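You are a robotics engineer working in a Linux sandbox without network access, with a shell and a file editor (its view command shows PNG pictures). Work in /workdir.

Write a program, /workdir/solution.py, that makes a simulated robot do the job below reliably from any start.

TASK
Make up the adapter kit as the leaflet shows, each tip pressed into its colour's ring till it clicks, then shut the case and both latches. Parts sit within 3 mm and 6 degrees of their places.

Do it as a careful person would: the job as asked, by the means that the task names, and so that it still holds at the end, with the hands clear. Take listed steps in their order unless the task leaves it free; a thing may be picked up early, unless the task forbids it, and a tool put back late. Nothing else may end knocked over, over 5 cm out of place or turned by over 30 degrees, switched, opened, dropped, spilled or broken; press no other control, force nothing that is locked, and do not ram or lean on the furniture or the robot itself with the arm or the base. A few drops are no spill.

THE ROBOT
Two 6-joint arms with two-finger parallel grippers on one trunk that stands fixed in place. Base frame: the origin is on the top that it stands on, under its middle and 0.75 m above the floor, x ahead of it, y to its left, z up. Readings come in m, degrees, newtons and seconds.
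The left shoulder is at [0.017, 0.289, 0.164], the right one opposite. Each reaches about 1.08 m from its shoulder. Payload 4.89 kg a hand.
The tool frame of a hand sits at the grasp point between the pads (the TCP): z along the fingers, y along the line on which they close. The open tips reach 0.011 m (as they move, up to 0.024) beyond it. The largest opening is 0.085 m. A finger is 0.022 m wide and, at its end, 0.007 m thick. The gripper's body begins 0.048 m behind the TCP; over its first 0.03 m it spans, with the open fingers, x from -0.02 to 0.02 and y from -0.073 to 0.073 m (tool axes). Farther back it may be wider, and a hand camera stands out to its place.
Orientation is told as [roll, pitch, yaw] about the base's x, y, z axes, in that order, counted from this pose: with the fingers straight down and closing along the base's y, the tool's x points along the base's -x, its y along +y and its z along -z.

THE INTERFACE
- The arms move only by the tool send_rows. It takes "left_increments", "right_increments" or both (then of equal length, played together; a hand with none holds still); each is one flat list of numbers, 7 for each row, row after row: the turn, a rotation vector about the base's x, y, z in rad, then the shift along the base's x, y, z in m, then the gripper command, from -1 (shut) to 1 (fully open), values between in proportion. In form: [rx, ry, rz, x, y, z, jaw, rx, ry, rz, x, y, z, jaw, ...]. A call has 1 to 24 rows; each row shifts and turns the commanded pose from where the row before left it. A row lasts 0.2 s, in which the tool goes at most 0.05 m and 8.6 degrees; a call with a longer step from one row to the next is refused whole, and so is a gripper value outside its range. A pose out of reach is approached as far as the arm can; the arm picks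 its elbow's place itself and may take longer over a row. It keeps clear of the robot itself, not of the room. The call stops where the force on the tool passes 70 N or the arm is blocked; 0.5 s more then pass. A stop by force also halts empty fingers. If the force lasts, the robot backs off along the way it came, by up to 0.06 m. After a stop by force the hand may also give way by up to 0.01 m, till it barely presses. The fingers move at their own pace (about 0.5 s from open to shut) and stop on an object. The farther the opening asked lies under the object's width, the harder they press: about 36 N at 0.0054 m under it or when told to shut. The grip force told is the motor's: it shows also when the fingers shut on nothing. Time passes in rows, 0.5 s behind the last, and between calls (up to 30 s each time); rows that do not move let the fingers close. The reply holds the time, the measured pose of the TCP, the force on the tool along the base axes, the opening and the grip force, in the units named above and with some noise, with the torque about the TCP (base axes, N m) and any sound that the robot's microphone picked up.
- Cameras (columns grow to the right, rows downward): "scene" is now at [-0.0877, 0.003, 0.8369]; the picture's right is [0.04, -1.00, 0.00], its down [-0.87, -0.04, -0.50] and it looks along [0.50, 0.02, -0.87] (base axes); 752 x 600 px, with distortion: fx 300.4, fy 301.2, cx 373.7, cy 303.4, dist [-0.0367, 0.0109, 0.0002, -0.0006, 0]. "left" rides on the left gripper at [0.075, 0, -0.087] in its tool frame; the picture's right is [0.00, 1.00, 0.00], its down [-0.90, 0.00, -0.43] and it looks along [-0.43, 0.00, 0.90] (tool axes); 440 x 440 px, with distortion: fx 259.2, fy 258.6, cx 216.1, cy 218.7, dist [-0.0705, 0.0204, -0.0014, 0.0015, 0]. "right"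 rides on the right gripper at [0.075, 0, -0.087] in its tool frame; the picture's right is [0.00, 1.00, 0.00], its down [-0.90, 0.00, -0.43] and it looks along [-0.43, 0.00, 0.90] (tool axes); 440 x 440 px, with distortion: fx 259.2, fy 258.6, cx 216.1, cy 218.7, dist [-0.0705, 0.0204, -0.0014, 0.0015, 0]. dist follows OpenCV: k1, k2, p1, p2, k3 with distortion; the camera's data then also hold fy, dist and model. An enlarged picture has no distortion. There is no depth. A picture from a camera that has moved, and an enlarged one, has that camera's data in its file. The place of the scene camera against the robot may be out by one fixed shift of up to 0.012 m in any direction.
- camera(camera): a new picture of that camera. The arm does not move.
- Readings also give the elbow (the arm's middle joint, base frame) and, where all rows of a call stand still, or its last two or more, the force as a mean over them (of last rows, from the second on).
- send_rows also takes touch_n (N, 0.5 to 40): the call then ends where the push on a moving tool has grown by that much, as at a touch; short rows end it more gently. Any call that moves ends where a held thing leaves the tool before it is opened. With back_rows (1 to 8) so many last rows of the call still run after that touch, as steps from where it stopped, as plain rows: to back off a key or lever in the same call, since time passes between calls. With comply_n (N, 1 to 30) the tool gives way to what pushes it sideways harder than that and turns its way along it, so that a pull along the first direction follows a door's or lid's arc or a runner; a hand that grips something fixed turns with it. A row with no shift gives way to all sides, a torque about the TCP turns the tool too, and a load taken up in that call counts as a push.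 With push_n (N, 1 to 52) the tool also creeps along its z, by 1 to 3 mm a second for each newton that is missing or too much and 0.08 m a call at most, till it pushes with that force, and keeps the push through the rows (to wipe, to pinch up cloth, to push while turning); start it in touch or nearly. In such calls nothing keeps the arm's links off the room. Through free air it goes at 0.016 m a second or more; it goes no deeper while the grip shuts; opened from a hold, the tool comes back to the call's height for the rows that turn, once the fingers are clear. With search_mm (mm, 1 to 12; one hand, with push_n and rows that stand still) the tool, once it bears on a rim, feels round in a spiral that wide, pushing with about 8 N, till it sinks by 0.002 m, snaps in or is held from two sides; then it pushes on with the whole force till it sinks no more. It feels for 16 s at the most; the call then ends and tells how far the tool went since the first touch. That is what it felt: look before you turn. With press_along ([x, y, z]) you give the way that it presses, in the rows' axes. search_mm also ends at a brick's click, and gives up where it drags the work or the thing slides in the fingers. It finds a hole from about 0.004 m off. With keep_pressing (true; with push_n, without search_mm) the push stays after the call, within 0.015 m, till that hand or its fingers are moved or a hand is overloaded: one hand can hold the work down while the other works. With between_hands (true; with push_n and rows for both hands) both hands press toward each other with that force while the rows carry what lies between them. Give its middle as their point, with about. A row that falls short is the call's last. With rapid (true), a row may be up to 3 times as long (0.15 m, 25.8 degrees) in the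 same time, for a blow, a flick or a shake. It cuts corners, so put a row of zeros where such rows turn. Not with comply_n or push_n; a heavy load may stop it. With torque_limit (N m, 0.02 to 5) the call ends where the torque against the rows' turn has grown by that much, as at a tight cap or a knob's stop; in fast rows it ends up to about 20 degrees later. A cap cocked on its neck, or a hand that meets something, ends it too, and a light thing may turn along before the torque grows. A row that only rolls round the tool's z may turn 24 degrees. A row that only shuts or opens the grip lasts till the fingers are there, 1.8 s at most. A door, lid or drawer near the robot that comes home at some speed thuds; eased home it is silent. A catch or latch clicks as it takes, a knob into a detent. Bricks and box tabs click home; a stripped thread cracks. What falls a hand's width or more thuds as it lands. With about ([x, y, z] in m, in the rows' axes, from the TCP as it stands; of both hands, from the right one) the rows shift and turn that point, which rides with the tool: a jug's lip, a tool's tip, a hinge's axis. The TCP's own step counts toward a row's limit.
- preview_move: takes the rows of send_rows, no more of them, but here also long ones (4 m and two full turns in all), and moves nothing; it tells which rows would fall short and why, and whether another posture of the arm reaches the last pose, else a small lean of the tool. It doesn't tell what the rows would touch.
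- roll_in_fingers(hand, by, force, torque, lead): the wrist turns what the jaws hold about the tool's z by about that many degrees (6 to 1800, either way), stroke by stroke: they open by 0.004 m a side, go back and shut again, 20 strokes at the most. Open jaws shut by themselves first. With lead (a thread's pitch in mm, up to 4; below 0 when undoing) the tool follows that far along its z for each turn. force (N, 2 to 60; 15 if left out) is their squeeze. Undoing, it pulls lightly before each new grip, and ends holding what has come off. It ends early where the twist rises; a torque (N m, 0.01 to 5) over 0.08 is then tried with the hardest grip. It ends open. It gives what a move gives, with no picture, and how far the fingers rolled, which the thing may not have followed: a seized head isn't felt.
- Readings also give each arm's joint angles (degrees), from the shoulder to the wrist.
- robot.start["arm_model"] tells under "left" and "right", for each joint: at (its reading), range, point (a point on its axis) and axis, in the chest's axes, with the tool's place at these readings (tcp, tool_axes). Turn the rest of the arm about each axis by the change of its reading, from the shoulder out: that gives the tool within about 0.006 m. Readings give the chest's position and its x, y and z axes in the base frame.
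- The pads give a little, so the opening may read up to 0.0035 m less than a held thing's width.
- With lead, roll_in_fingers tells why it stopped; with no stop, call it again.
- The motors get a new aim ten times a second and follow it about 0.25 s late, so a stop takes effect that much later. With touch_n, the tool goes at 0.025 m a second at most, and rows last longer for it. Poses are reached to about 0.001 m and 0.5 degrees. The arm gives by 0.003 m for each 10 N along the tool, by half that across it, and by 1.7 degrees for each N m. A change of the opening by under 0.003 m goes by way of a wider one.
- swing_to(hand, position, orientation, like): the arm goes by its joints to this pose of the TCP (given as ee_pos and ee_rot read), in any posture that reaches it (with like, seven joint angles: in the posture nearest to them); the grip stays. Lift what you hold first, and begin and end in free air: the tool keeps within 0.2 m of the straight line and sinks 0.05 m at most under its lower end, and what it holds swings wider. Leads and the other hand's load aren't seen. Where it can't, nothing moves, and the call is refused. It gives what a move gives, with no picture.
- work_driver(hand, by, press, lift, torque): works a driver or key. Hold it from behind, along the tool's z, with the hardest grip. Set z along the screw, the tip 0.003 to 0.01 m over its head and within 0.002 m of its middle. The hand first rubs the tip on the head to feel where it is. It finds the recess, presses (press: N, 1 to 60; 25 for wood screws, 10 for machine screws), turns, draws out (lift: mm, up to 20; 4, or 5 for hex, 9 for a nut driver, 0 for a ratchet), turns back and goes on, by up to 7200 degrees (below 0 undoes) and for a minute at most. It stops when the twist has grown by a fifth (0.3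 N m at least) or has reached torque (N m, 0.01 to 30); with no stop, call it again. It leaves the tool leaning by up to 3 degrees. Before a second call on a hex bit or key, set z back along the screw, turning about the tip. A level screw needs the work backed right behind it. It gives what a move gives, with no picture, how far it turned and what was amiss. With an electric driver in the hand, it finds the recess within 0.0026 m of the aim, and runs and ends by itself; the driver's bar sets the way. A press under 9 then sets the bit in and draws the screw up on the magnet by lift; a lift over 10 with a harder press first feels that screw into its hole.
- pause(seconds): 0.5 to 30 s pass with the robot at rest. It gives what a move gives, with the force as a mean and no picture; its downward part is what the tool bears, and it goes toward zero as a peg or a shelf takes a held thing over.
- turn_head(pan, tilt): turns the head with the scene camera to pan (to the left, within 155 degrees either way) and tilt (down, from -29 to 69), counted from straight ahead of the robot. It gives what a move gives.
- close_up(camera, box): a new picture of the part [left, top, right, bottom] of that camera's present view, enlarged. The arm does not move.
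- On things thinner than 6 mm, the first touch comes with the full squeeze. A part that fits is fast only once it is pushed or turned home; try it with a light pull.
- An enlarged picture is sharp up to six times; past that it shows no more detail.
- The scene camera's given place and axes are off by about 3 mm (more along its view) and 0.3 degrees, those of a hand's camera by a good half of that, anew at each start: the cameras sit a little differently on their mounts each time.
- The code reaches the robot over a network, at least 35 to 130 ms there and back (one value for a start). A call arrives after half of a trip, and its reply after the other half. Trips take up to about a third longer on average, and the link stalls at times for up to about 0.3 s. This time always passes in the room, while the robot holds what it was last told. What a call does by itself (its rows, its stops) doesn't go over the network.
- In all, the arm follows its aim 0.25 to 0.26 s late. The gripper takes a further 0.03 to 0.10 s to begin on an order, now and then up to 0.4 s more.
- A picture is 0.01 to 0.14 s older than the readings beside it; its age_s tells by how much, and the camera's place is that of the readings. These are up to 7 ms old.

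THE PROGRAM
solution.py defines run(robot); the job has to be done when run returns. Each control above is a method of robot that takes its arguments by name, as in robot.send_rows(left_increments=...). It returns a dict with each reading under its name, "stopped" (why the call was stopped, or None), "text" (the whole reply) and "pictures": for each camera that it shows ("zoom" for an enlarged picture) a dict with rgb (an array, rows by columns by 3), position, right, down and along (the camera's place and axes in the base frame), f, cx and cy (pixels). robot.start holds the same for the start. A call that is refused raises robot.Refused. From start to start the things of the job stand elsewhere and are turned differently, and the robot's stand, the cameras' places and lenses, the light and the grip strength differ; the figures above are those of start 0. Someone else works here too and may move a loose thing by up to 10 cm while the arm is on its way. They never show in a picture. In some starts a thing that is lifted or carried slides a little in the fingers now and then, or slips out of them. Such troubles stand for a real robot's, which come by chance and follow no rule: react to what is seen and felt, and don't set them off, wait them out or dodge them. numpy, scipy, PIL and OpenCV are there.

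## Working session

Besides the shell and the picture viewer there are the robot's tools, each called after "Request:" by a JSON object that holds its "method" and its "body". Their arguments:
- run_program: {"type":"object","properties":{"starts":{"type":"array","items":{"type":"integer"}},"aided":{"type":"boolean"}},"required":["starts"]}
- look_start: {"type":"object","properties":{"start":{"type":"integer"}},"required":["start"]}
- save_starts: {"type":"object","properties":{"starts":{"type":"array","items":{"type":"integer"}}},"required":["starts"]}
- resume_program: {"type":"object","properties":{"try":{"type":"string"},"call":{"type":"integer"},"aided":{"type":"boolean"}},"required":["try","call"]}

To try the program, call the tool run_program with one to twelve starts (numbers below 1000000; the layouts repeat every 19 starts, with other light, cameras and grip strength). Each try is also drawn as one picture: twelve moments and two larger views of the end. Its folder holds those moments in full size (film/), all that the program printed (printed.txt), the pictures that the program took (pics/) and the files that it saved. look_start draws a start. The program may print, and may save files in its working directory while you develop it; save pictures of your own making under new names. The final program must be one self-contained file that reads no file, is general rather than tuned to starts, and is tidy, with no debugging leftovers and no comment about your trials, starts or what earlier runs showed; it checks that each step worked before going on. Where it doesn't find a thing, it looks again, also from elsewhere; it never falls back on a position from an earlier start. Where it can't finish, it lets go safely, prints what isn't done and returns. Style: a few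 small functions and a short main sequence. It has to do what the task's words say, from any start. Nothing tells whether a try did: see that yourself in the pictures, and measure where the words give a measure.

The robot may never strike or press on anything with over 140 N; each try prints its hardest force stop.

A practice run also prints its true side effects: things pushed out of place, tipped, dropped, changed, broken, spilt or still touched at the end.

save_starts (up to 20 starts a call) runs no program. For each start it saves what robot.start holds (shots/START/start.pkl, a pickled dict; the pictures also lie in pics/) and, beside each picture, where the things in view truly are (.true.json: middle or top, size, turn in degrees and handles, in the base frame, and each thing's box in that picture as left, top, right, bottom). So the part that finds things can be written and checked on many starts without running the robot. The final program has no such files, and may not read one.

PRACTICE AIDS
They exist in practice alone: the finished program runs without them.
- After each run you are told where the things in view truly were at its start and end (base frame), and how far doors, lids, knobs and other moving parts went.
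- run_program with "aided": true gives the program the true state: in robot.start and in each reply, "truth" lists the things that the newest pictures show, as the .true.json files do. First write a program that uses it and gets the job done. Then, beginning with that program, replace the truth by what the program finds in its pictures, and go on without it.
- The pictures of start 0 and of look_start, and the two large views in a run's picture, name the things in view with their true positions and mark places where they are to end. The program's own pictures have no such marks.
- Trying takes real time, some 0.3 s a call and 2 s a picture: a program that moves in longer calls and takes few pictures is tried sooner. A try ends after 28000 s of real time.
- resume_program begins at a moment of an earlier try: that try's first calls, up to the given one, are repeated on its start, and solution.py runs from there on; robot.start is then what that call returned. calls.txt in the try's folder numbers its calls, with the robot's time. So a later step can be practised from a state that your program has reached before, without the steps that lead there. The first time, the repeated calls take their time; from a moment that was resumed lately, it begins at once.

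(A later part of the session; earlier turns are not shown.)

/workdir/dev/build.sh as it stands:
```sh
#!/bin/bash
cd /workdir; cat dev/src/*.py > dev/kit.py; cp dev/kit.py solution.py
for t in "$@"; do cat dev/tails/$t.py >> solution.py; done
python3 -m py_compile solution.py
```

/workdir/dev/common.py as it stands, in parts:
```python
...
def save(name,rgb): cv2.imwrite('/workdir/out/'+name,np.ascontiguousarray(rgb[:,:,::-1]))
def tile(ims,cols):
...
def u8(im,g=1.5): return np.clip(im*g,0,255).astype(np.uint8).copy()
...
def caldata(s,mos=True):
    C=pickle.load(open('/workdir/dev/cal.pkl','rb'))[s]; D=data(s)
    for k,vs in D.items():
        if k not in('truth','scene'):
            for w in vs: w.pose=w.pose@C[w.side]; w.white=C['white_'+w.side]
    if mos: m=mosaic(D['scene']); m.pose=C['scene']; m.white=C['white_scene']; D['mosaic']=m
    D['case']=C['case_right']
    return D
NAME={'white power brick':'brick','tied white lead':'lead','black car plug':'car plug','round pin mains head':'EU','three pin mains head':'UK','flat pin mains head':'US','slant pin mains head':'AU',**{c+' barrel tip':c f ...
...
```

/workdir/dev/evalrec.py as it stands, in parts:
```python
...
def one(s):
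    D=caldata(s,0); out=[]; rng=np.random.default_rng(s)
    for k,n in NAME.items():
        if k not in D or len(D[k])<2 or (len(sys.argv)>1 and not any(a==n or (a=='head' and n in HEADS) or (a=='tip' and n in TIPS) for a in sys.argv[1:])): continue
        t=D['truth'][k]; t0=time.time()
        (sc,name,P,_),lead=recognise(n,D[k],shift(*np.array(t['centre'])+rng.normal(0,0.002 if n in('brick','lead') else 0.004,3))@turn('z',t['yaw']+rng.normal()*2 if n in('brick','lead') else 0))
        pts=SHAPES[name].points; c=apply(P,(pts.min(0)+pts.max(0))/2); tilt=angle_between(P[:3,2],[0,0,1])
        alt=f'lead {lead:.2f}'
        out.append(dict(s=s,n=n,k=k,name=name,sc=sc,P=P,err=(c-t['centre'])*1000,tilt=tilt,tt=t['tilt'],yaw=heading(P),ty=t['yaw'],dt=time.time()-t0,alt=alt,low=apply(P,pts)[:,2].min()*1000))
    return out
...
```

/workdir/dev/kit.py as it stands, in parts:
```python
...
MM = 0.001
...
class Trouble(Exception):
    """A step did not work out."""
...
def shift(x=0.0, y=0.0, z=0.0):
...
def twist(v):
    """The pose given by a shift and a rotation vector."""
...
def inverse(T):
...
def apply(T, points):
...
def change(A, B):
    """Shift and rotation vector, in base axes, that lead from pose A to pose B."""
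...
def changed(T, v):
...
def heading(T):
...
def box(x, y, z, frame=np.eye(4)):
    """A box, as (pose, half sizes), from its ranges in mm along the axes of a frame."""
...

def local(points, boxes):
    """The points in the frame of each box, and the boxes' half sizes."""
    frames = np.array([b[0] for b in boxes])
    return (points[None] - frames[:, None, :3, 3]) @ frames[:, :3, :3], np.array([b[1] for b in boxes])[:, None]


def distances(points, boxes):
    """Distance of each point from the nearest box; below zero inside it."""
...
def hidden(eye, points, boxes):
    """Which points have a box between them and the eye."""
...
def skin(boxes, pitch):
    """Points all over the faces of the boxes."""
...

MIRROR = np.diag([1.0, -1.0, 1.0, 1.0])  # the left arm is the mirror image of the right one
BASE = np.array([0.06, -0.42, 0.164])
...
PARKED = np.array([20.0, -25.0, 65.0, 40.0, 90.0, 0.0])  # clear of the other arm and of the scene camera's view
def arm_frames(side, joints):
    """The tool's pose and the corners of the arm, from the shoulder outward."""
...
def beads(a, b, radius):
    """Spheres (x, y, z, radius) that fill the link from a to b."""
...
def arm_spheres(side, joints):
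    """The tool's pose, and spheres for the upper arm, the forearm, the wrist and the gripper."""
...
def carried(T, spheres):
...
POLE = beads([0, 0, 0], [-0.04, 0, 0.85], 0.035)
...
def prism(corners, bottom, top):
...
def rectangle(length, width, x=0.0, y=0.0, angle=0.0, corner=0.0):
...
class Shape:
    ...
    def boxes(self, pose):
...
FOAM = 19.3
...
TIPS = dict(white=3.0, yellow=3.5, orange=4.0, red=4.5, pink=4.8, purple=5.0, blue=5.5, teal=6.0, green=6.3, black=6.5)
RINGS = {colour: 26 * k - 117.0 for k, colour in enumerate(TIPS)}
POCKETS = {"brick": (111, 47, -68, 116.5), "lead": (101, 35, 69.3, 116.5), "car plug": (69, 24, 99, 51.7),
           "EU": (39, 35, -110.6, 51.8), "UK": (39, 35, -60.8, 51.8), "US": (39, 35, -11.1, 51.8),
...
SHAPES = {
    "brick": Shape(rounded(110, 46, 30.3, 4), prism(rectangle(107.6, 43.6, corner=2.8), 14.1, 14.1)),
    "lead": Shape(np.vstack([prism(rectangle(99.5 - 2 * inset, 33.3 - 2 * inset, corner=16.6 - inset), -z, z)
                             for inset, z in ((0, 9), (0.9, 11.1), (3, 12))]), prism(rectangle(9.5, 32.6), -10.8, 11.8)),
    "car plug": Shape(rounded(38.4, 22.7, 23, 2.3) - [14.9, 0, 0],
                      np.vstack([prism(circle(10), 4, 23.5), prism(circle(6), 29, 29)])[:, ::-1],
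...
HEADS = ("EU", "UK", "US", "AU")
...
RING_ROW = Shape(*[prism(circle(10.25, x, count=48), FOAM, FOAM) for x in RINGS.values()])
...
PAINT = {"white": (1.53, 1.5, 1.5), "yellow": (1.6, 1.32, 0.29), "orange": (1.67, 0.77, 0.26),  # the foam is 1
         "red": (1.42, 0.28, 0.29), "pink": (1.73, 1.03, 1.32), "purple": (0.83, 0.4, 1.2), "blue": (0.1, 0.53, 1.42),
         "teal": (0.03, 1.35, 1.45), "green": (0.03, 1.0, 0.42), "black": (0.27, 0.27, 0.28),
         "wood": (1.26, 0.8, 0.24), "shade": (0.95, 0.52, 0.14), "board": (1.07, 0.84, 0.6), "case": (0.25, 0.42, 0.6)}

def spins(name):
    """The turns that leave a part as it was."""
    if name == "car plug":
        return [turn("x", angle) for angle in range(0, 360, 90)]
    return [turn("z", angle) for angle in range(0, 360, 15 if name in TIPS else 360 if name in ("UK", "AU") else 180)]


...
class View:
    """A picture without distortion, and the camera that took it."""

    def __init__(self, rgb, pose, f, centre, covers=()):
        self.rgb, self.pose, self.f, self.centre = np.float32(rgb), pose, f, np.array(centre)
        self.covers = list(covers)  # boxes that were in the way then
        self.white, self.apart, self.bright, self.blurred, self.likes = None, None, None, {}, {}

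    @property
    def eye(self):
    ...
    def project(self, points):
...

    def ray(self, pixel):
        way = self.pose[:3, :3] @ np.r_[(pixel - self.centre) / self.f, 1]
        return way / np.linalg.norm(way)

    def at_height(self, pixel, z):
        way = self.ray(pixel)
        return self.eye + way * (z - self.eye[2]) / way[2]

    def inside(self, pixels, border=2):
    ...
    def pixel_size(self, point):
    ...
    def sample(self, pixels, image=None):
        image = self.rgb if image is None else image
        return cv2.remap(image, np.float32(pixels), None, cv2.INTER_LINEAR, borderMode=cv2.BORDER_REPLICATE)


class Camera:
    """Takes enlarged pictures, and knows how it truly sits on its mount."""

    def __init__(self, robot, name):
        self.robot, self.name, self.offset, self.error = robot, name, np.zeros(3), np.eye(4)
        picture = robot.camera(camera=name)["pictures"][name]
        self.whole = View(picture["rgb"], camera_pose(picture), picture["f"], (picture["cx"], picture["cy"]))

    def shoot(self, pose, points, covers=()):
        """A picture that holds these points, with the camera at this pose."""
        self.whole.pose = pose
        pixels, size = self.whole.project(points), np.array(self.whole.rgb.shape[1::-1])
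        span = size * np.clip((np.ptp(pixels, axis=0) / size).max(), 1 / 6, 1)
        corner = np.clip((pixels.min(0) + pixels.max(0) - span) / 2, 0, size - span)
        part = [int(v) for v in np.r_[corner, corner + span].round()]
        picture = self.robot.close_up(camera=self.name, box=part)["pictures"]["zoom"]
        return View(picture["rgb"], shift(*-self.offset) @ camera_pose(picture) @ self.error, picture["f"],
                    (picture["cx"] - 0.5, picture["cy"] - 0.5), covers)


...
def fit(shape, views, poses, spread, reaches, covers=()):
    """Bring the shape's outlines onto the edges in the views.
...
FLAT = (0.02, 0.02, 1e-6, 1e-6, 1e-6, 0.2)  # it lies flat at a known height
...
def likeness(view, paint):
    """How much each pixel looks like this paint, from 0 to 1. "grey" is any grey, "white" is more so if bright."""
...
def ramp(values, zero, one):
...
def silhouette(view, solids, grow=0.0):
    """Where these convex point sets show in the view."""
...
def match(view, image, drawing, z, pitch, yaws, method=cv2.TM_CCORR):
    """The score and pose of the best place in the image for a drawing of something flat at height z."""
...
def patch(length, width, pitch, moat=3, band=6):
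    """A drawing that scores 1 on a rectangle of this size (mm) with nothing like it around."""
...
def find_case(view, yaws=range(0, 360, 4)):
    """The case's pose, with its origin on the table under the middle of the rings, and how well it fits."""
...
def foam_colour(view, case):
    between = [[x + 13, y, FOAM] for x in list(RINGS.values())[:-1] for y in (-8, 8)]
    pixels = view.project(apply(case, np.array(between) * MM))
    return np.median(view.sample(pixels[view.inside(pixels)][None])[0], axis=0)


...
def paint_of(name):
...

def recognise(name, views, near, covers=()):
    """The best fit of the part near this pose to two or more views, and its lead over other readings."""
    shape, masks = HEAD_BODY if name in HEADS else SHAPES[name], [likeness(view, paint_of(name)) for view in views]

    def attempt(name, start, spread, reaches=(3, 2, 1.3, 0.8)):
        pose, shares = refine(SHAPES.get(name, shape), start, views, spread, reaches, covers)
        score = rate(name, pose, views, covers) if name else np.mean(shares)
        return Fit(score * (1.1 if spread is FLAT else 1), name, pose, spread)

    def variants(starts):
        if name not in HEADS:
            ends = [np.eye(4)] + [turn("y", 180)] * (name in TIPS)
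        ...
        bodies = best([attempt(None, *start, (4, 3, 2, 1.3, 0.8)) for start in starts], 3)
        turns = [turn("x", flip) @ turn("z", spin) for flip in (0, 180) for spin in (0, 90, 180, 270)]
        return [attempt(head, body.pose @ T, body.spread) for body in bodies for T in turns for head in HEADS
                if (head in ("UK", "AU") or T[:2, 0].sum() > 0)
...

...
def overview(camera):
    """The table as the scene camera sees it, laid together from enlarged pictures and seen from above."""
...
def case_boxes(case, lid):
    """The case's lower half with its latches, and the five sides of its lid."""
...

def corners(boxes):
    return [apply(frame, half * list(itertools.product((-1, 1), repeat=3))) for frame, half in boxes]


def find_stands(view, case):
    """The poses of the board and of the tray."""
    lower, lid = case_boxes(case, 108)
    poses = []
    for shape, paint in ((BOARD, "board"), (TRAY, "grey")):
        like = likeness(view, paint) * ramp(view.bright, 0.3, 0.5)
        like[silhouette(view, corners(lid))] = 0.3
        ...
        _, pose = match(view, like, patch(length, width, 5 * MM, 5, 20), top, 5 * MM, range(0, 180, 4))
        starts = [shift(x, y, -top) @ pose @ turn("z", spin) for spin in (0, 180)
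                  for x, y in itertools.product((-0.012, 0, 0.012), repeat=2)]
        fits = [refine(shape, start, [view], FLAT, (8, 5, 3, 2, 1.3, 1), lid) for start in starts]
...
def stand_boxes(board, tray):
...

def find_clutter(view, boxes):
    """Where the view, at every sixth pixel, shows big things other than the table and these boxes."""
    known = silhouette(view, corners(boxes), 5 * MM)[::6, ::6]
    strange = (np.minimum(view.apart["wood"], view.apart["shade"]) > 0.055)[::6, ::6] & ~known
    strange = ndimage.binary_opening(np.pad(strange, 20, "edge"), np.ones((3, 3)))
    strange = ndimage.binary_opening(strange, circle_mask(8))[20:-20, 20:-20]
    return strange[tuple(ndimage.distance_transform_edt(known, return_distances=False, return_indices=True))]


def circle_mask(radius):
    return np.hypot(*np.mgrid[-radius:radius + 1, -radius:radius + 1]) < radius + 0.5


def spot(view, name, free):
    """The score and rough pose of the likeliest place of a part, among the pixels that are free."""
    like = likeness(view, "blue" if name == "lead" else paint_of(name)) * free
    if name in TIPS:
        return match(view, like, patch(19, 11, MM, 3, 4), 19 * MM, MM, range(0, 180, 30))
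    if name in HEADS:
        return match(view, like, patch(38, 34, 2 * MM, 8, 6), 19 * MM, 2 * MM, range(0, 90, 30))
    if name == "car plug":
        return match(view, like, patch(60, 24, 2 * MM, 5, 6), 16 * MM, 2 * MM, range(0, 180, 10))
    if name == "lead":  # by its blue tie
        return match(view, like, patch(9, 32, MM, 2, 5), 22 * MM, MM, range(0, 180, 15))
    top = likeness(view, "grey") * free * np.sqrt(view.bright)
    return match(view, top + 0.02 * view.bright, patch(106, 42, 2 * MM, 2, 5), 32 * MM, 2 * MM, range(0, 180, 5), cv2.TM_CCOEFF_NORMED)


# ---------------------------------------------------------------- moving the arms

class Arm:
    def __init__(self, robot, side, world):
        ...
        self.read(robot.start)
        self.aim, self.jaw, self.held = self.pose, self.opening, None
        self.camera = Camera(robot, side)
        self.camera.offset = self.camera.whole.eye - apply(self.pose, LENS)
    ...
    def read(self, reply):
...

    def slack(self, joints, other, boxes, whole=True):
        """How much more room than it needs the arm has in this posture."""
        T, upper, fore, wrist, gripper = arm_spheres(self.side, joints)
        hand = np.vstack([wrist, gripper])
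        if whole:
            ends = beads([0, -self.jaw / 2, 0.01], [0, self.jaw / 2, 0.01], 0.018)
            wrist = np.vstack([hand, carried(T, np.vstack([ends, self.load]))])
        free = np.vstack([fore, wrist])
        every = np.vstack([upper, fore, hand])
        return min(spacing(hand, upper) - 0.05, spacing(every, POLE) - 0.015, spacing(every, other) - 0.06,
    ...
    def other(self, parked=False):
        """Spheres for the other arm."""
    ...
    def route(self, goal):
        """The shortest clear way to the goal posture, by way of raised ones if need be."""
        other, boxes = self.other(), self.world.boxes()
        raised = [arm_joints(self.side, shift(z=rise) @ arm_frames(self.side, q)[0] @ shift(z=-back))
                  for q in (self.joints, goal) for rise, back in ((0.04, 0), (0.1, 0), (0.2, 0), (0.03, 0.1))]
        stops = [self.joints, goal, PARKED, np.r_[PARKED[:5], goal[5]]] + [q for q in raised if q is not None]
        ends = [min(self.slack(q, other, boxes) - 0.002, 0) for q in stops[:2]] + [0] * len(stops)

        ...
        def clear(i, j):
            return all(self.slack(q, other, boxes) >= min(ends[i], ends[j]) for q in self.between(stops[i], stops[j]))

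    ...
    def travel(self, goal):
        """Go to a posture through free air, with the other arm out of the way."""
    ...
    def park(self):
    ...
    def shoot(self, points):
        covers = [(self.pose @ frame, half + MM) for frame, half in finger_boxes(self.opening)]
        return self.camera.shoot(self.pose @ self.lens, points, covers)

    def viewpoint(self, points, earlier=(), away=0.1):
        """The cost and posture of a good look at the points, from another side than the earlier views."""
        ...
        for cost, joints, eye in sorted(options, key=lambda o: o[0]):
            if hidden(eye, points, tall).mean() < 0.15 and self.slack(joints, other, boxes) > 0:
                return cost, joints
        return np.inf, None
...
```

View /workdir/out/o.png

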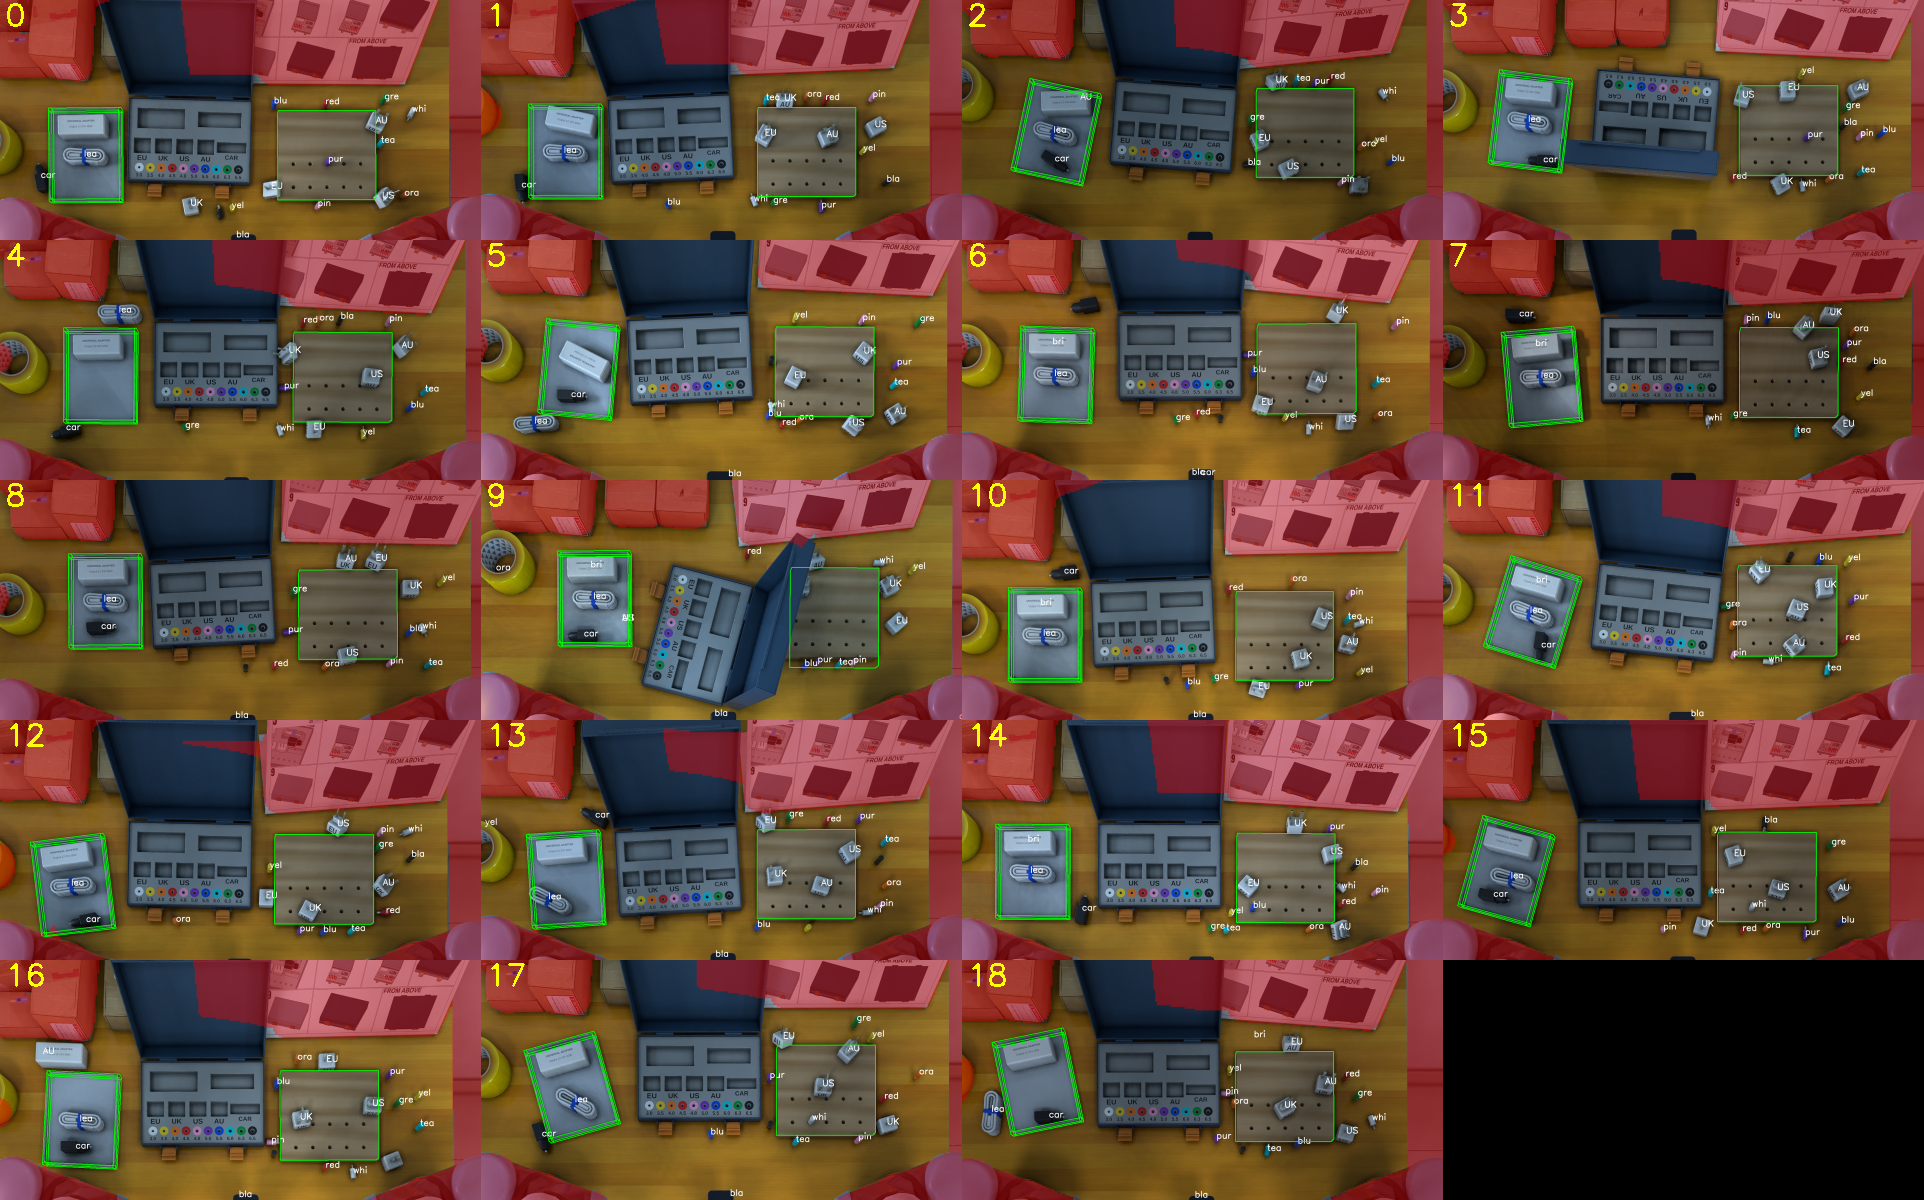

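```bash
cd /workdir/dev; python3 - <<'E'
p='/workdir/dev/src/36_survey.py'; s=open(p).read()
s=s.replace("for spin in (0, 180)\n                  for x, y","for spin in range(0, 360, 90)\n                  for x, y")
a=s.index("def find_clutter"); 
s=s[:a]+'''def find_clutter(view, boxes):
    """A coarse view that holds the distance from big things on the table other than these boxes."""
    known = silhouette(view, corners(boxes), 5 * MM)[::6, ::6]
    strange = cv2.blur(np.minimum(view.apart["wood"], view.apart["shade"]).clip(0, 0.09), (9, 9))[::6, ::6] > 0.047
    x = view.at_height(np.c_[np.zeros(len(known)), 6 * np.arange(len(known))], 0)[:, 0]
    strange[:, strange.mean(0) > 0.9] = False  # beyond the table's edge
    strange[x < 0.19] = False  # the robot's own shoulders
    strange = ndimage.binary_opening(np.pad(strange & ~known, 20, "edge"), np.hypot(*np.mgrid[-8:9, -8:9]) < 8.5)
    strange = strange[20:-20, 20:-20][tuple(ndimage.distance_transform_edt(known, return_indices=True)[1])]
    strange[0, 0] = True
    signed = ndimage.distance_transform_edt(~strange) - ndimage.distance_transform_edt(strange)
    return View(signed * 6 * view.pixel_size(np.zeros(3)), view.pose, view.f / 6, view.centre / 6)


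def spot(view, name, free):
    """The score and rough pose of the likeliest place of a part, among the pixels that are free."""
    like = likeness(view, {"lead": "blue", "brick": "grey"}.get(name, paint_of(name))) * free
    if name in TIPS:
        return match(view, like, patch(19, 11, MM, 3, 4), 19 * MM, MM, range(0, 180, 30))
    if name in HEADS:
        return match(view, like, patch(38, 34, 2 * MM, 8, 6), 19 * MM, 2 * MM, range(0, 90, 30))
    if name == "car plug":
        return match(view, like, patch(60, 24, 2 * MM, 5, 6), 16 * MM, 2 * MM, range(0, 180, 10))
    if name == "lead":  # by its blue tie
        return match(view, like, patch(9, 32, MM, 2, 5), 22 * MM, MM, range(0, 180, 15))
    size = view.pixel_size(view.at_height(view.middle, 0))  # the brick, by its plain top with edges all round
    edges = ramp(ndimage.gaussian_gradient_magnitude(np.log(view.bright + 0.1), MM / size) * MM / size, 0.008, 0.03)
    top, rim = patch(98, 34, 2 * MM, 3, 4).clip(0), -patch(98, 34, 2 * MM, 3, 4).clip(None, 0)
    drawing = np.dstack([top, rim - top]) * np.float32([0.6, 0.6])
    return match(view, np.dstack([like * ramp(view.bright, 0.4, 0.8), edges * free]), drawing, 30 * MM, 2 * MM, range(0, 180, 5))
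'''
open(p,'w').write(s)
p='/workdir/dev/src/30_vision.py'; s=open(p).read()
s=s.replace('''    def ray(self, pixel):
        way = self.pose[:3, :3] @ np.r_[(pixel - self.centre) / self.f, 1]
        return way / np.linalg.norm(way)

    def at_height(self, pixel, z):
        way = self.ray(pixel)
        return self.eye + way * (z - self.eye[2]) / way[2]
''','''    def ray(self, pixels):
        way = (pixels - self.centre) / self.f @ self.pose[:3, :2].T + self.pose[:3, 2]
        return way / np.linalg.norm(way, axis=-1, keepdims=True)

    def at_height(self, pixels, z):
        way = self.ray(pixels)
        return self.eye + way * (z - self.eye[2]) / np.minimum(way[..., 2:], -0.05)
''')
s=s.replace('''        image = self.rgb if image is None else image
        return cv2.remap(image, np.float32(pixels), None, cv2.INTER_LINEAR, borderMode=cv2.BORDER_REPLICATE)
''','''        image = self.rgb if image is None else image
        return cv2.remap(image, np.float32(pixels), None, cv2.INTER_LINEAR, borderMode=cv2.BORDER_REPLICATE)

    def at(self, points):
        return self.sample(self.project(points)[None])[0]
''')
open(p,'w').write(s)
E
./build.sh; cat > /tmp/t1.py <<'E'
import sys; sys.path.insert(0,'/workdir/dev')
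from common import *
from kit import *
from multiprocessing import Pool
cv2.setNumThreads(1)
def one(s):
    D=caldata(s); m=D['mosaic']; case=D['case']; TR={NAME[k]:np.array(t['centre']) for k,t in D['truth'].items() if k in NAME}
    B,T=find_stands(m,case)
    lo,lid=case_boxes(case,108); known=lo+lid+stand_boxes(B,T)
    cl=find_clutter(m,known); g=m.at_height(np.dstack(np.indices(m.rgb.shape[:2])[::-1]),0); d=cl.sample(cl.project(g))
    im=u8(m.rgb,1.3); out=[]
    free=~silhouette(m,corners(lid+lo[5:])+RING_ROW.pieces[:0],2*MM)*ramp(d,-0.03,0)*(g[...,0]>0.115)
    for n in ['lead','brick','car plug',*HEADS,*TIPS]:
        f=free*~silhouette(m,[apply(case,RING_ROW.pieces[list(TIPS).index(n)])],2*MM) if n in TIPS else free
        sc,P=spot(m,n,f)
        cands=[k for k in TR if k==n or (k in HEADS and n in HEADS)]
        e,k=min([(np.linalg.norm((TR[k]-P[:3,3])[:2]),k) for k in cands],default=(0,None))
        if e>0.015 or sc<0.5 or n=='brick': out.append(f"{n} {sc:.2f} e{e*1000:.0f}")
        sz={'lead':(19,52),'brick':(57,25),'car plug':(35,14)}.get(n,(26,26) if n in HEADS else (10,10))
        bx=box((-sz[0],sz[0]),(-sz[1],sz[1]),(-15,10),P)
        cv2.putText(im,n[:3],tuple(int(x) for x in m.project(P[:3,3])),0,1,(255,255,255),2)
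        if e<0.015: free*=~silhouette(m,corners([bx])); known.append(bx)
    big=d<0; im[big]=im[big]*0.6+[100,0,0]
    for c in corners(stand_boxes(B,T)): cv2.polylines(im,[cv2.convexHull(np.int32(m.project(c)))],True,(0,255,0),2)
    im=cv2.resize(im,None,fx=0.24,fy=0.24,interpolation=cv2.INTER_AREA); cv2.putText(im,str(s),(5,25),0,1,(255,255,0),2)
    print(s,round(heading(B)),out,flush=True); return im
save('o.png',tile(Pool(2).map(one,range(19),1),4))
E
rm -f ../out/o.png; time python3 /tmp/t1.py
```

```text
0 -90 ['brick 0.97 e339', 'car plug 0.80 e112']
1 -90 ['brick 0.97 e321', 'car plug 0.79 e73', 'blue 0.43 e3']
2 -90 ['brick 0.98 e345', 'car plug 0.81 e799', 'AU 0.52 e436']
3 -90 ['brick 0.93 e222']
4 -90 ['brick 0.96 e361', 'car plug 0.83 e87', 'UK 0.73 e17', 'US 0.73 e17', 'AU 0.73 e17', 'green 0.46 e1']
5 -90 ['brick 0.97 e0', 'AU 0.66 e327', 'blue 0.16 e1', 'black 0.77 e162']
6 -90 ['brick 0.99 e381', 'black 0.74 e300']
7 -90 ['brick 0.96 e378', 'US 0.62 e248', 'AU 0.62 e248']
9 -90 ['brick 0.91 e341', 'US 0.49 e461', 'AU 0.49 e461', 'orange 0.21 e642', 'blue 0.48 e1', 'green 0.00 e545']
8 -90 ['brick 0.97 e348', 'car plug 0.84 e210', 'black 0.76 e182']
10 -90 ['brick 0.97 e347', 'blue 0.42 e3']
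11 -90 ['brick 0.98 e369', 'car plug 0.80 e792', 'AU 0.73 e320']
12 -90 ['brick 0.97 e373', 'car plug 0.80 e102', 'blue 0.47 e1']
13 -90 ['brick 1.01 e1', 'yellow 0.80 e797', 'blue 0.46 e2']
14 -90 ['brick 0.98 e391', 'black 0.77 e482']
15 -90 ['brick 1.00 e2', 'car plug 0.80 e107']
16 -90 ['brick 0.98 e432', 'car plug 0.80 e94', 'AU 0.65 e625', 'black 0.73 e229']
17 -90 ['brick 0.98 e405', 'blue 0.46 e1']
18 -90 ['brick 0.98 e393', 'blue 0.47 e2', 'black 0.69 e269']
real	0m45.889s
user	1m21.864s
sys	0m4.406s
```

View /workdir/out/o.png

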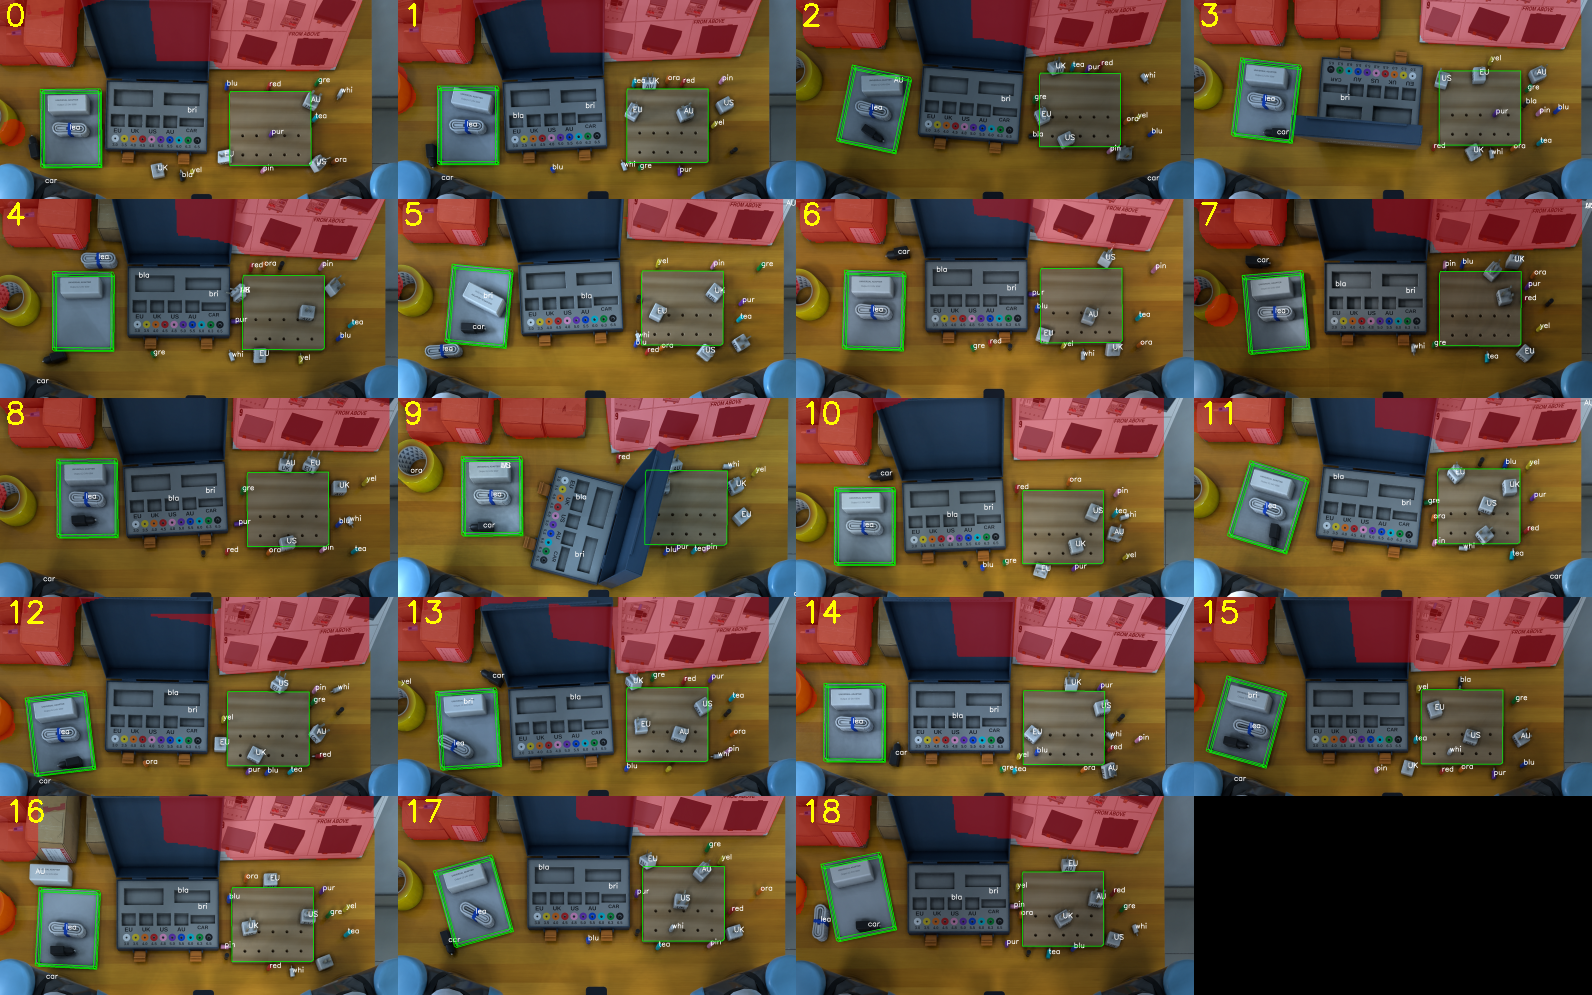

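```bash
cd /workdir/dev; cat > /tmp/t2.py <<'E'
import sys; sys.path.insert(0,'/workdir/dev')
from common import *
from kit import *
ims=[]
for s in (0,4,7,9,13,18):
    D=caldata(s); m=D['mosaic']
    likeness(m,'wood'); d=np.minimum(m.apart['wood'],m.apart['shade'])
    r=cv2.GaussianBlur(m.rgb,(0,0),1)/m.white; g=(r[...,1]/r[...,0]-0.5)*2
    c=lambda a: cv2.resize(a[100:750,:300],None,fx=.45,fy=.45)
    ims+=[c(u8(m.rgb,1.3)),c(u8(np.dstack([d]*3),2500)),c(u8(np.dstack([g]*3),255))]
save('o.png',tile(ims,9))
E
rm -f ../out/o.png; python3 /tmp/t2.py
```

```text
(no output)
```

View /workdir/out/o.png

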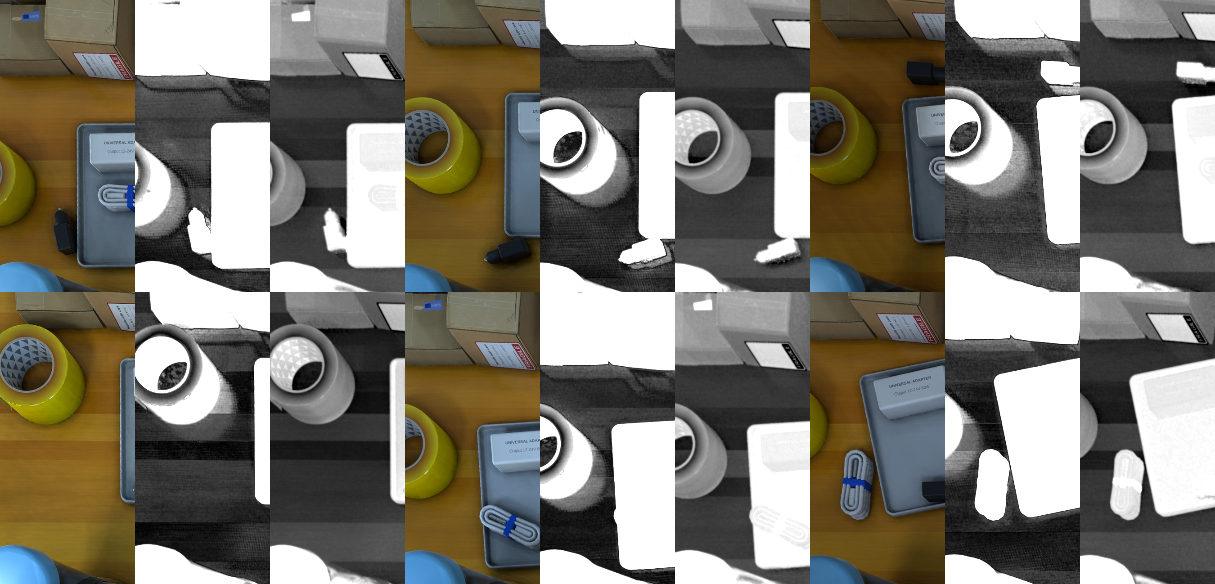

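```bash
cd /workdir/dev; python3 - <<'E'
p='/workdir/dev/src/36_survey.py'; s=open(p).read()
a=s.index("def find_clutter"); b=s.index("def spot")
s=s[:a]+'''def blank(view):
    """Paint the parked arms, and the floor beyond the table's edge, as bare table."""
    spheres = np.vstack([POLE] + [part for side in SIDES for part in arm_spheres(side, PARKED)[1:]])
    arms = silhouette(view, [ball(s[:3], s[3] + 0.012) for s in spheres if s[2] < 0.6])
    floor = np.logical_and.accumulate((likeness(view, "wood") < 0.5).mean(0)[::-1] > 0.85)[::-1]
    view.rgb[arms | floor] = view.white * PAINT["wood"]
    view.apart, view.blurred, view.likes = None, {}, {}


def find_clutter(view, boxes):
    """A coarse view that holds the distance from big things on the table other than these boxes."""
    known = silhouette(view, corners(boxes), 5 * MM)[::6, ::6]
    strange = cv2.blur(np.minimum(view.apart["wood"], view.apart["shade"]).clip(0, 0.11), (9, 9))[::6, ::6] > 0.058
    strange = ndimage.binary_fill_holes(ndimage.binary_closing(np.pad(strange & ~known, 20, "edge"), iterations=2))
    strange = ndimage.binary_opening(strange, np.hypot(*np.mgrid[-8:9, -8:9]) < 8.5)[20:-20, 20:-20]
    strange = strange[tuple(ndimage.distance_transform_edt(known, return_indices=True)[1])]
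    strange[0, 0] = True
    signed = ndimage.distance_transform_edt(~strange) - ndimage.distance_transform_edt(strange)
    return View(signed * 6 * view.pixel_size(np.zeros(3)), view.pose, view.f / 6, view.centre / 6)


'''+s[b:]
open(p,'w').write(s)

p='/workdir/dev/src/10_geometry.py'; s=open(p).read()
s=s.replace('''def local(points, boxes):''','''def corners(boxes):
    return [apply(frame, half * list(itertools.product((-1, 1), repeat=3))) for frame, half in boxes]


def ball(centre, radius):
    ways = np.array([way for way in itertools.product((-1, 0, 1), repeat=3) if any(way)])
    return centre + radius * ways / np.linalg.norm(ways, axis=1, keepdims=True)


def local(points, boxes):''')
s=s.replace('MIRROR = np.diag','SIDES = ("left", "right")\nMIRROR = np.diag')
open(p,'w').write(s)
p='/workdir/dev/src/36_survey.py'; s=open(p).read()
a=s.index("def corners"); b=s.index("def find_stands"); s=s[:a]+s[b:]
open(p,'w').write(s)

p='/workdir/dev/src/34_find.py'; s=open(p).read()
s=s.replace('''def recognise(name, views, near, covers=()):
    """The best fit of the part near this pose to two or more views, and its lead over other readings."""
''','''def recognise(names, views, near, covers=()):
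    """The best fit to two or more views of one of these like parts near this pose, and its lead over other readings."""
    name = names[0]
''').replace("for T in turns for head in HEADS","for T in turns for head in names")
s=s.replace('''    pixels = view.project(apply(case, np.array(between) * MM))
    return np.median(view.sample(pixels[view.inside(pixels)][None])[0], axis=0)
''','''    return np.median(view.at(apply(case, np.array(between) * MM)), axis=0)
''')
open(p,'w').write(s)

p='/workdir/dev/src/40_motion.py'; s=open(p).read()
s=s.replace('''        self.aim, self.jaw, self.held = self.pose, self.opening, None
''','''        self.aim, self.jaw, self.held, self.heard = self.pose, self.opening, None, ""
''')
s=s.replace('''    def slack(self, joints, other, boxes, whole=True):
        """How much more room than it needs the arm has in this posture."""
''','''    def load(self):
        """Spheres for the fingertips and for what they hold, in the tool's frame."""
        ends = beads([0, -self.jaw / 2, 0.01], [0, self.jaw / 2, 0.01], 0.018)
        if not self.held:
            return ends
        points = apply(self.held.pose, skin(SHAPES[self.held.name].bounds, 0.03))
        return np.vstack([ends, np.c_[points, np.full(len(points), 0.004)]])

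    def slack(self, joints, other, boxes, load=None):
        """How much more room than it needs the arm has in this posture; with a load, also its gripper."""
''').replace('''        if whole:
            ends = beads([0, -self.jaw / 2, 0.01], [0, self.jaw / 2, 0.01], 0.018)
            wrist = np.vstack([hand, carried(T, np.vstack([ends, self.load]))])
        free = np.vstack([fore, wrist])
''','''        free = np.vstack([fore, wrist] if load is None else [fore, hand, carried(T, load)])
''')
s=s.replace("other, boxes = self.other(), self.world.boxes()\n","around = self.other(), self.world.boxes(), self.load()\n").replace("min(self.slack(q, other, boxes) - 0.002","min(self.slack(q, *around) - 0.002").replace("all(self.slack(q, other, boxes) >=","all(self.slack(q, *around) >=")
s=s.replace("self.slack(joints, other, boxes) > 0:\n                return cost","self.slack(joints, other, boxes, self.load()) > 0:\n                return cost")
s=s.replace('''        return self.camera.shoot(self.pose @ self.lens, points, covers)
''','''        return self.camera.shoot(self.pose @ self.lens, points, covers)
''')
open(p,'w').write(s)
p='/workdir/dev/src/30_vision.py'; s=open(p).read()
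s=s.replace("def __init__(self, rgb, pose, f, centre, covers=()):","def __init__(self, rgb, pose, f, centre, covers=(), white=None):")
s=s.replace("        self.white, self.apart, self.bright, self.blurred, self.likes = None, None, None, {}, {}\n","        self.white = white  # the foam's colour in this camera\n        self.apart, self.bright, self.blurred, self.likes = None, None, {}, {}\n")
s=s.replace("self.robot, self.name, self.offset, self.error = robot, name, np.zeros(3), np.eye(4)","self.robot, self.name, self.offset, self.error, self.white = robot, name, np.zeros(3), np.eye(4), None")
s=s.replace('picture["cy"] - 0.5), covers)','picture["cy"] - 0.5), covers, self.white)')
open(p,'w').write(s)
E
sed -i 's/recognise(n,D/recognise(HEADS if n in HEADS else [n],D/' evalrec.py
cat > src/50_world.py <<'E'


# ---------------------------------------------------------------- what is where

class World:
    """What is known of the table and of the things on it."""

    def __init__(self, robot):
        self.arms, self.camera = [Arm(robot, side, self) for side in SIDES], Camera(robot, "scene")
        self.parts, self.packed, self.stands, self.lid = {}, [], [], 108
        self.case, self.scene, self.clutter = None, None, None

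    def boxes(self, without=None):
        """Everything on the table but the clutter and what the hands hold; also where unseen parts might be."""
        if self.case is None:
            return [box((100, 750), (-700, 700), (0, 215))]
        lower, lid = case_boxes(self.case, self.lid)
        parts = [b for name, pose in self.parts.items() if name != without for b in SHAPES[name].boxes(pose)]
        return lower + lid + stand_boxes(*self.stands) + parts

    def missing(self):
        return [name for name in ORDER if name not in self.parts and all(
            not arm.held or arm.held.name != name for arm in self.arms)]

    def room(self, points, boxes):
        """How far each point is from the table, its ends, its clutter and these boxes."""
        x, y, z = points.T
        limits = [distances(points, boxes), z - 0.045 * bool(self.missing()), 0.72 - x, 0.72 - abs(y)]
        if self.clutter:  # clutter stands within its outline in the scene picture, and cannot reach out of it
            behind = self.clutter.at(points) * (0.8 - z)
            limits.append(np.maximum.reduce([self.clutter.at(points * [1, 1, 0]), behind, z - 0.3]))
        return np.minimum.reduce(limits)

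    def look(self, points, earlier=(), arms=None, away=0.1):
        """A hand camera's view of the points, from another side than the earlier views."""
        (_, joints), arm = min(((arm.viewpoint(points, earlier, away), arm) for arm in arms or self.arms),
                               key=lambda option: option[0][0])
        if joints is None:
            raise Trouble("no place to look from")
        arm.travel(joints)
        return arm.shoot(points)

    def ring_points(self):
        return apply(self.case, prism(rectangle(275, 50), FOAM, FOAM) * MM)

    def look_over(self, calibrating=False):
        """Take in the whole table with the scene camera."""
        for arm in self.arms:
            arm.park()
        view = overview(self.camera)
        if self.scene:
            view.pose, view.white = self.scene.pose, self.scene.white
        else:
            self.case, share = find_case(view)
            if share < 0.3:
                raise Trouble("the case is not to be seen")
            view.white = foam_colour(view, self.case)
        blank(view)
        self.scene = view
        self.map_table()

    def map_table(self):
        self.stands = find_stands(self.scene, self.case)
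        self.clutter = find_clutter(self.scene, self.boxes())

    def calibrate(self):
        """Measure on the row of rings how the cameras truly sit."""
        rough = self.case
        for arm in self.arms:
            views = []
            for _ in range(3):
                views.append(self.look(apply(self.case, prism(rectangle(280, 90), FOAM, FOAM) * MM), views, [arm], 0.15))
            start, _ = find_case(views[0], heading(self.case) + np.arange(-4, 5, 2))

            def poses(v):
                return [view.pose @ inverse(view.pose @ twist(v[6:])) @ changed(start, v[:6]) for view in views]

            v, shares = fit(RING_ROW, views, poses, FLAT + (0.003,) * 3 + (0.005,) * 3, (6, 4, 3, 2, 1.3, 1, 0.8))
            if min(shares) < 0.4:
                raise Trouble("the %s camera does not find the rings" % arm.side)
            arm.camera.white = np.mean([foam_colour(view, pose) for view, pose in zip(views, poses(v))], axis=0)
            arm.camera.error, self.case = arm.camera.error @ twist(v[6:]), changed(start, v[:6])
        seen = self.scene.pose = shift(*change(rough, self.case)[:3]) @ self.scene.pose
        v, _ = fit(RING_ROW, [self.scene], lambda u: [seen @ inverse(seen @ twist(u)) @ self.case],
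                   (0.008,) * 3 + (0.005,) * 3, (3, 2, 1.3, 1))
        self.scene.pose = seen @ twist(v)
        self.map_table()

    def free(self, view, name, dismissed):
        """For each pixel, how ready one is to believe that it shows this part."""
        size = view.rgb.shape[1::-1]
        ground = view.at_height(np.dstack(np.meshgrid(*[np.linspace(0, n - 1, n // 5) for n in size])), 0)
        free = cv2.resize(ramp(self.clutter.sample(self.clutter.project(ground)), -0.03, 0), size)
        lower, lid = case_boxes(self.case, self.lid)
        parts = [apply(pose, piece) for other, pose in self.parts.items() for piece in SHAPES[other].pieces]
        ring = [apply(self.case, RING_ROW.pieces[list(TIPS).index(name)])] if name in TIPS else []
        free[silhouette(view, corners(lower))] *= 0.4
        free[silhouette(view, corners(lid + view.covers) + parts + ring + dismissed, 1.5 * MM)] = 0
        return free

    def inspect(self, name, near):
        """Look closely at what may be this part or one like it. Returns the fit, if it is one."""
        names = [head for head in HEADS if head not in self.packed] if name in HEADS else [name]
        views, typical, reach = [], TYPICAL[kind(name)], np.linalg.norm(SHAPES[name].points, axis=1).max() + 0.013
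        for count in range(1, 6):
            views.append(self.look(ball(near[:3, 3], reach), views))
            if count > 1:
                found, lead = recognise(names, views, near, self.boxes(without=name))
                if found.score > (1.04 - 0.08 * count) * typical and lead > 0.1 - 0.02 * count:
                    return found
                if found.score > 0.45 * typical:
                    near = found.pose
                elif count > 2 or found.score < 0.1 * typical:
                    return None

    def searches(self):
        """Views to search in, each with the least score that is worth a closer look."""
        yield self.scene, 0.42
        grid = np.stack(np.meshgrid(np.arange(0.13, 0.52, 0.02), np.arange(-0.49, 0.5, 0.02), [0.015]), -1).reshape(-1, 3)
        lower, lid = case_boxes(self.case, self.lid)
        grid = grid[(self.clutter.at(grid) > 0) & (distances(grid, lower) > 0.005)]
        for points, least in ((grid[hidden(self.scene.eye, grid, lid)], 0.42), (grid, 0.25)):
            while len(points):
                near = np.linalg.norm(points - points[0], axis=1) < 0.13
                try:
                    yield self.look(np.vstack([points[near], ball(points[near].mean(0), 0.04)]), away=0.16), least
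                except Trouble:
                    pass
                points = points[~near]
            yield self.scene, 0.14

    def survey(self):
        """Find every part whose place is not known."""
        for view, least in self.searches():
            for name in self.missing():
                dismissed = []
                while name not in self.parts and len(dismissed) < 3:
                    score, near = spot(view, name, self.free(view, name, dismissed))
                    if score < least:
                        break
                    found = self.inspect(name, near)
                    if not found or found.name in self.parts:
                        dismissed.append(ball(near[:3, 3], np.ptp(SHAPES[name].points[:, 1]) / 2 + 0.006))
                    if found:
                        self.parts[found.name] = found.pose
            if not self.missing():
                self.clutter = find_clutter(self.scene, self.boxes())
                return
        raise Trouble("not found: " + ", ".join(self.missing()))
E
python3 - <<'E'
p='/workdir/dev/src/20_kit.py'; s=open(p).read()
s=s.replace('''def spins(name):''','''ORDER = ("lead", "brick", "UK", "EU", "US", "AU", "car plug",
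         "pink", "red", "orange", "yellow", "white", "black", "green", "teal", "blue", "purple")
TYPICAL = {"brick": 0.7, "lead": 0.52, "car plug": 0.62, "head": 0.77, "tip": 0.6}  # the score of a true fit


def kind(name):
    return "tip" if name in TIPS else "head" if name in HEADS else name


def spins(name):''')
open(p,'w').write(s)
E
cat > tails/survey.py <<'E'

import pickle, time
NAME={'white power brick':'brick','tied white lead':'lead','black car plug':'car plug','round pin mains head':'EU','three pin mains head':'UK','flat pin mains head':'US','slant pin mains head':'AU',**{c+' barrel tip':c for c in TIPS}}
def dump(v): return dict(rgb=v.rgb.astype(np.uint8),pose=v.pose,f=v.f,centre=v.centre,covers=v.covers,white=v.white)
LOG=[]
_rec=recognise
def recognise(names,views,near,covers=()):
    r=_rec(names,views,near,covers); LOG.append((names,len(views),near,r[0].name,r[0].score,r[1],r[0].pose)); return r
def run(robot):
    w=World(robot); t0=time.time(); c0=time.process_time()
    try:
        w.look_over(); w.calibrate(); w.survey()
    except Trouble as e: print('TROUBLE',e)
    print('t',round(time.time()-t0),'cpu',round(time.process_time()-c0),'rec',len(LOG),[(l[3],l[1],round(l[4],2),round(l[5],2)) for l in LOG if l[1]>2 or l[4]<0.3*TYPICAL[kind(l[3])]])
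    pickle.dump(dict(parts=w.parts,case=w.case,stands=w.stands,scene=dump(w.scene),clutter=(w.clutter.rgb,w.clutter.pose,w.clutter.f,w.clutter.centre),log=LOG),open('world.pkl','wb'))
E
./build.sh survey; python3 -c "
from kit import *
print(arm_frames('right',PARKED)[0][:3,3], [p[:,2].min() for p in arm_spheres('right',PARKED)[1:]])"
```

```text
[ 0.1761347  -0.2351306   0.60747023] [np.float64(0.0), np.float64(0.5491808094905762), np.float64(0.7424702311932156), np.float64(0.6324702311932157)]
```

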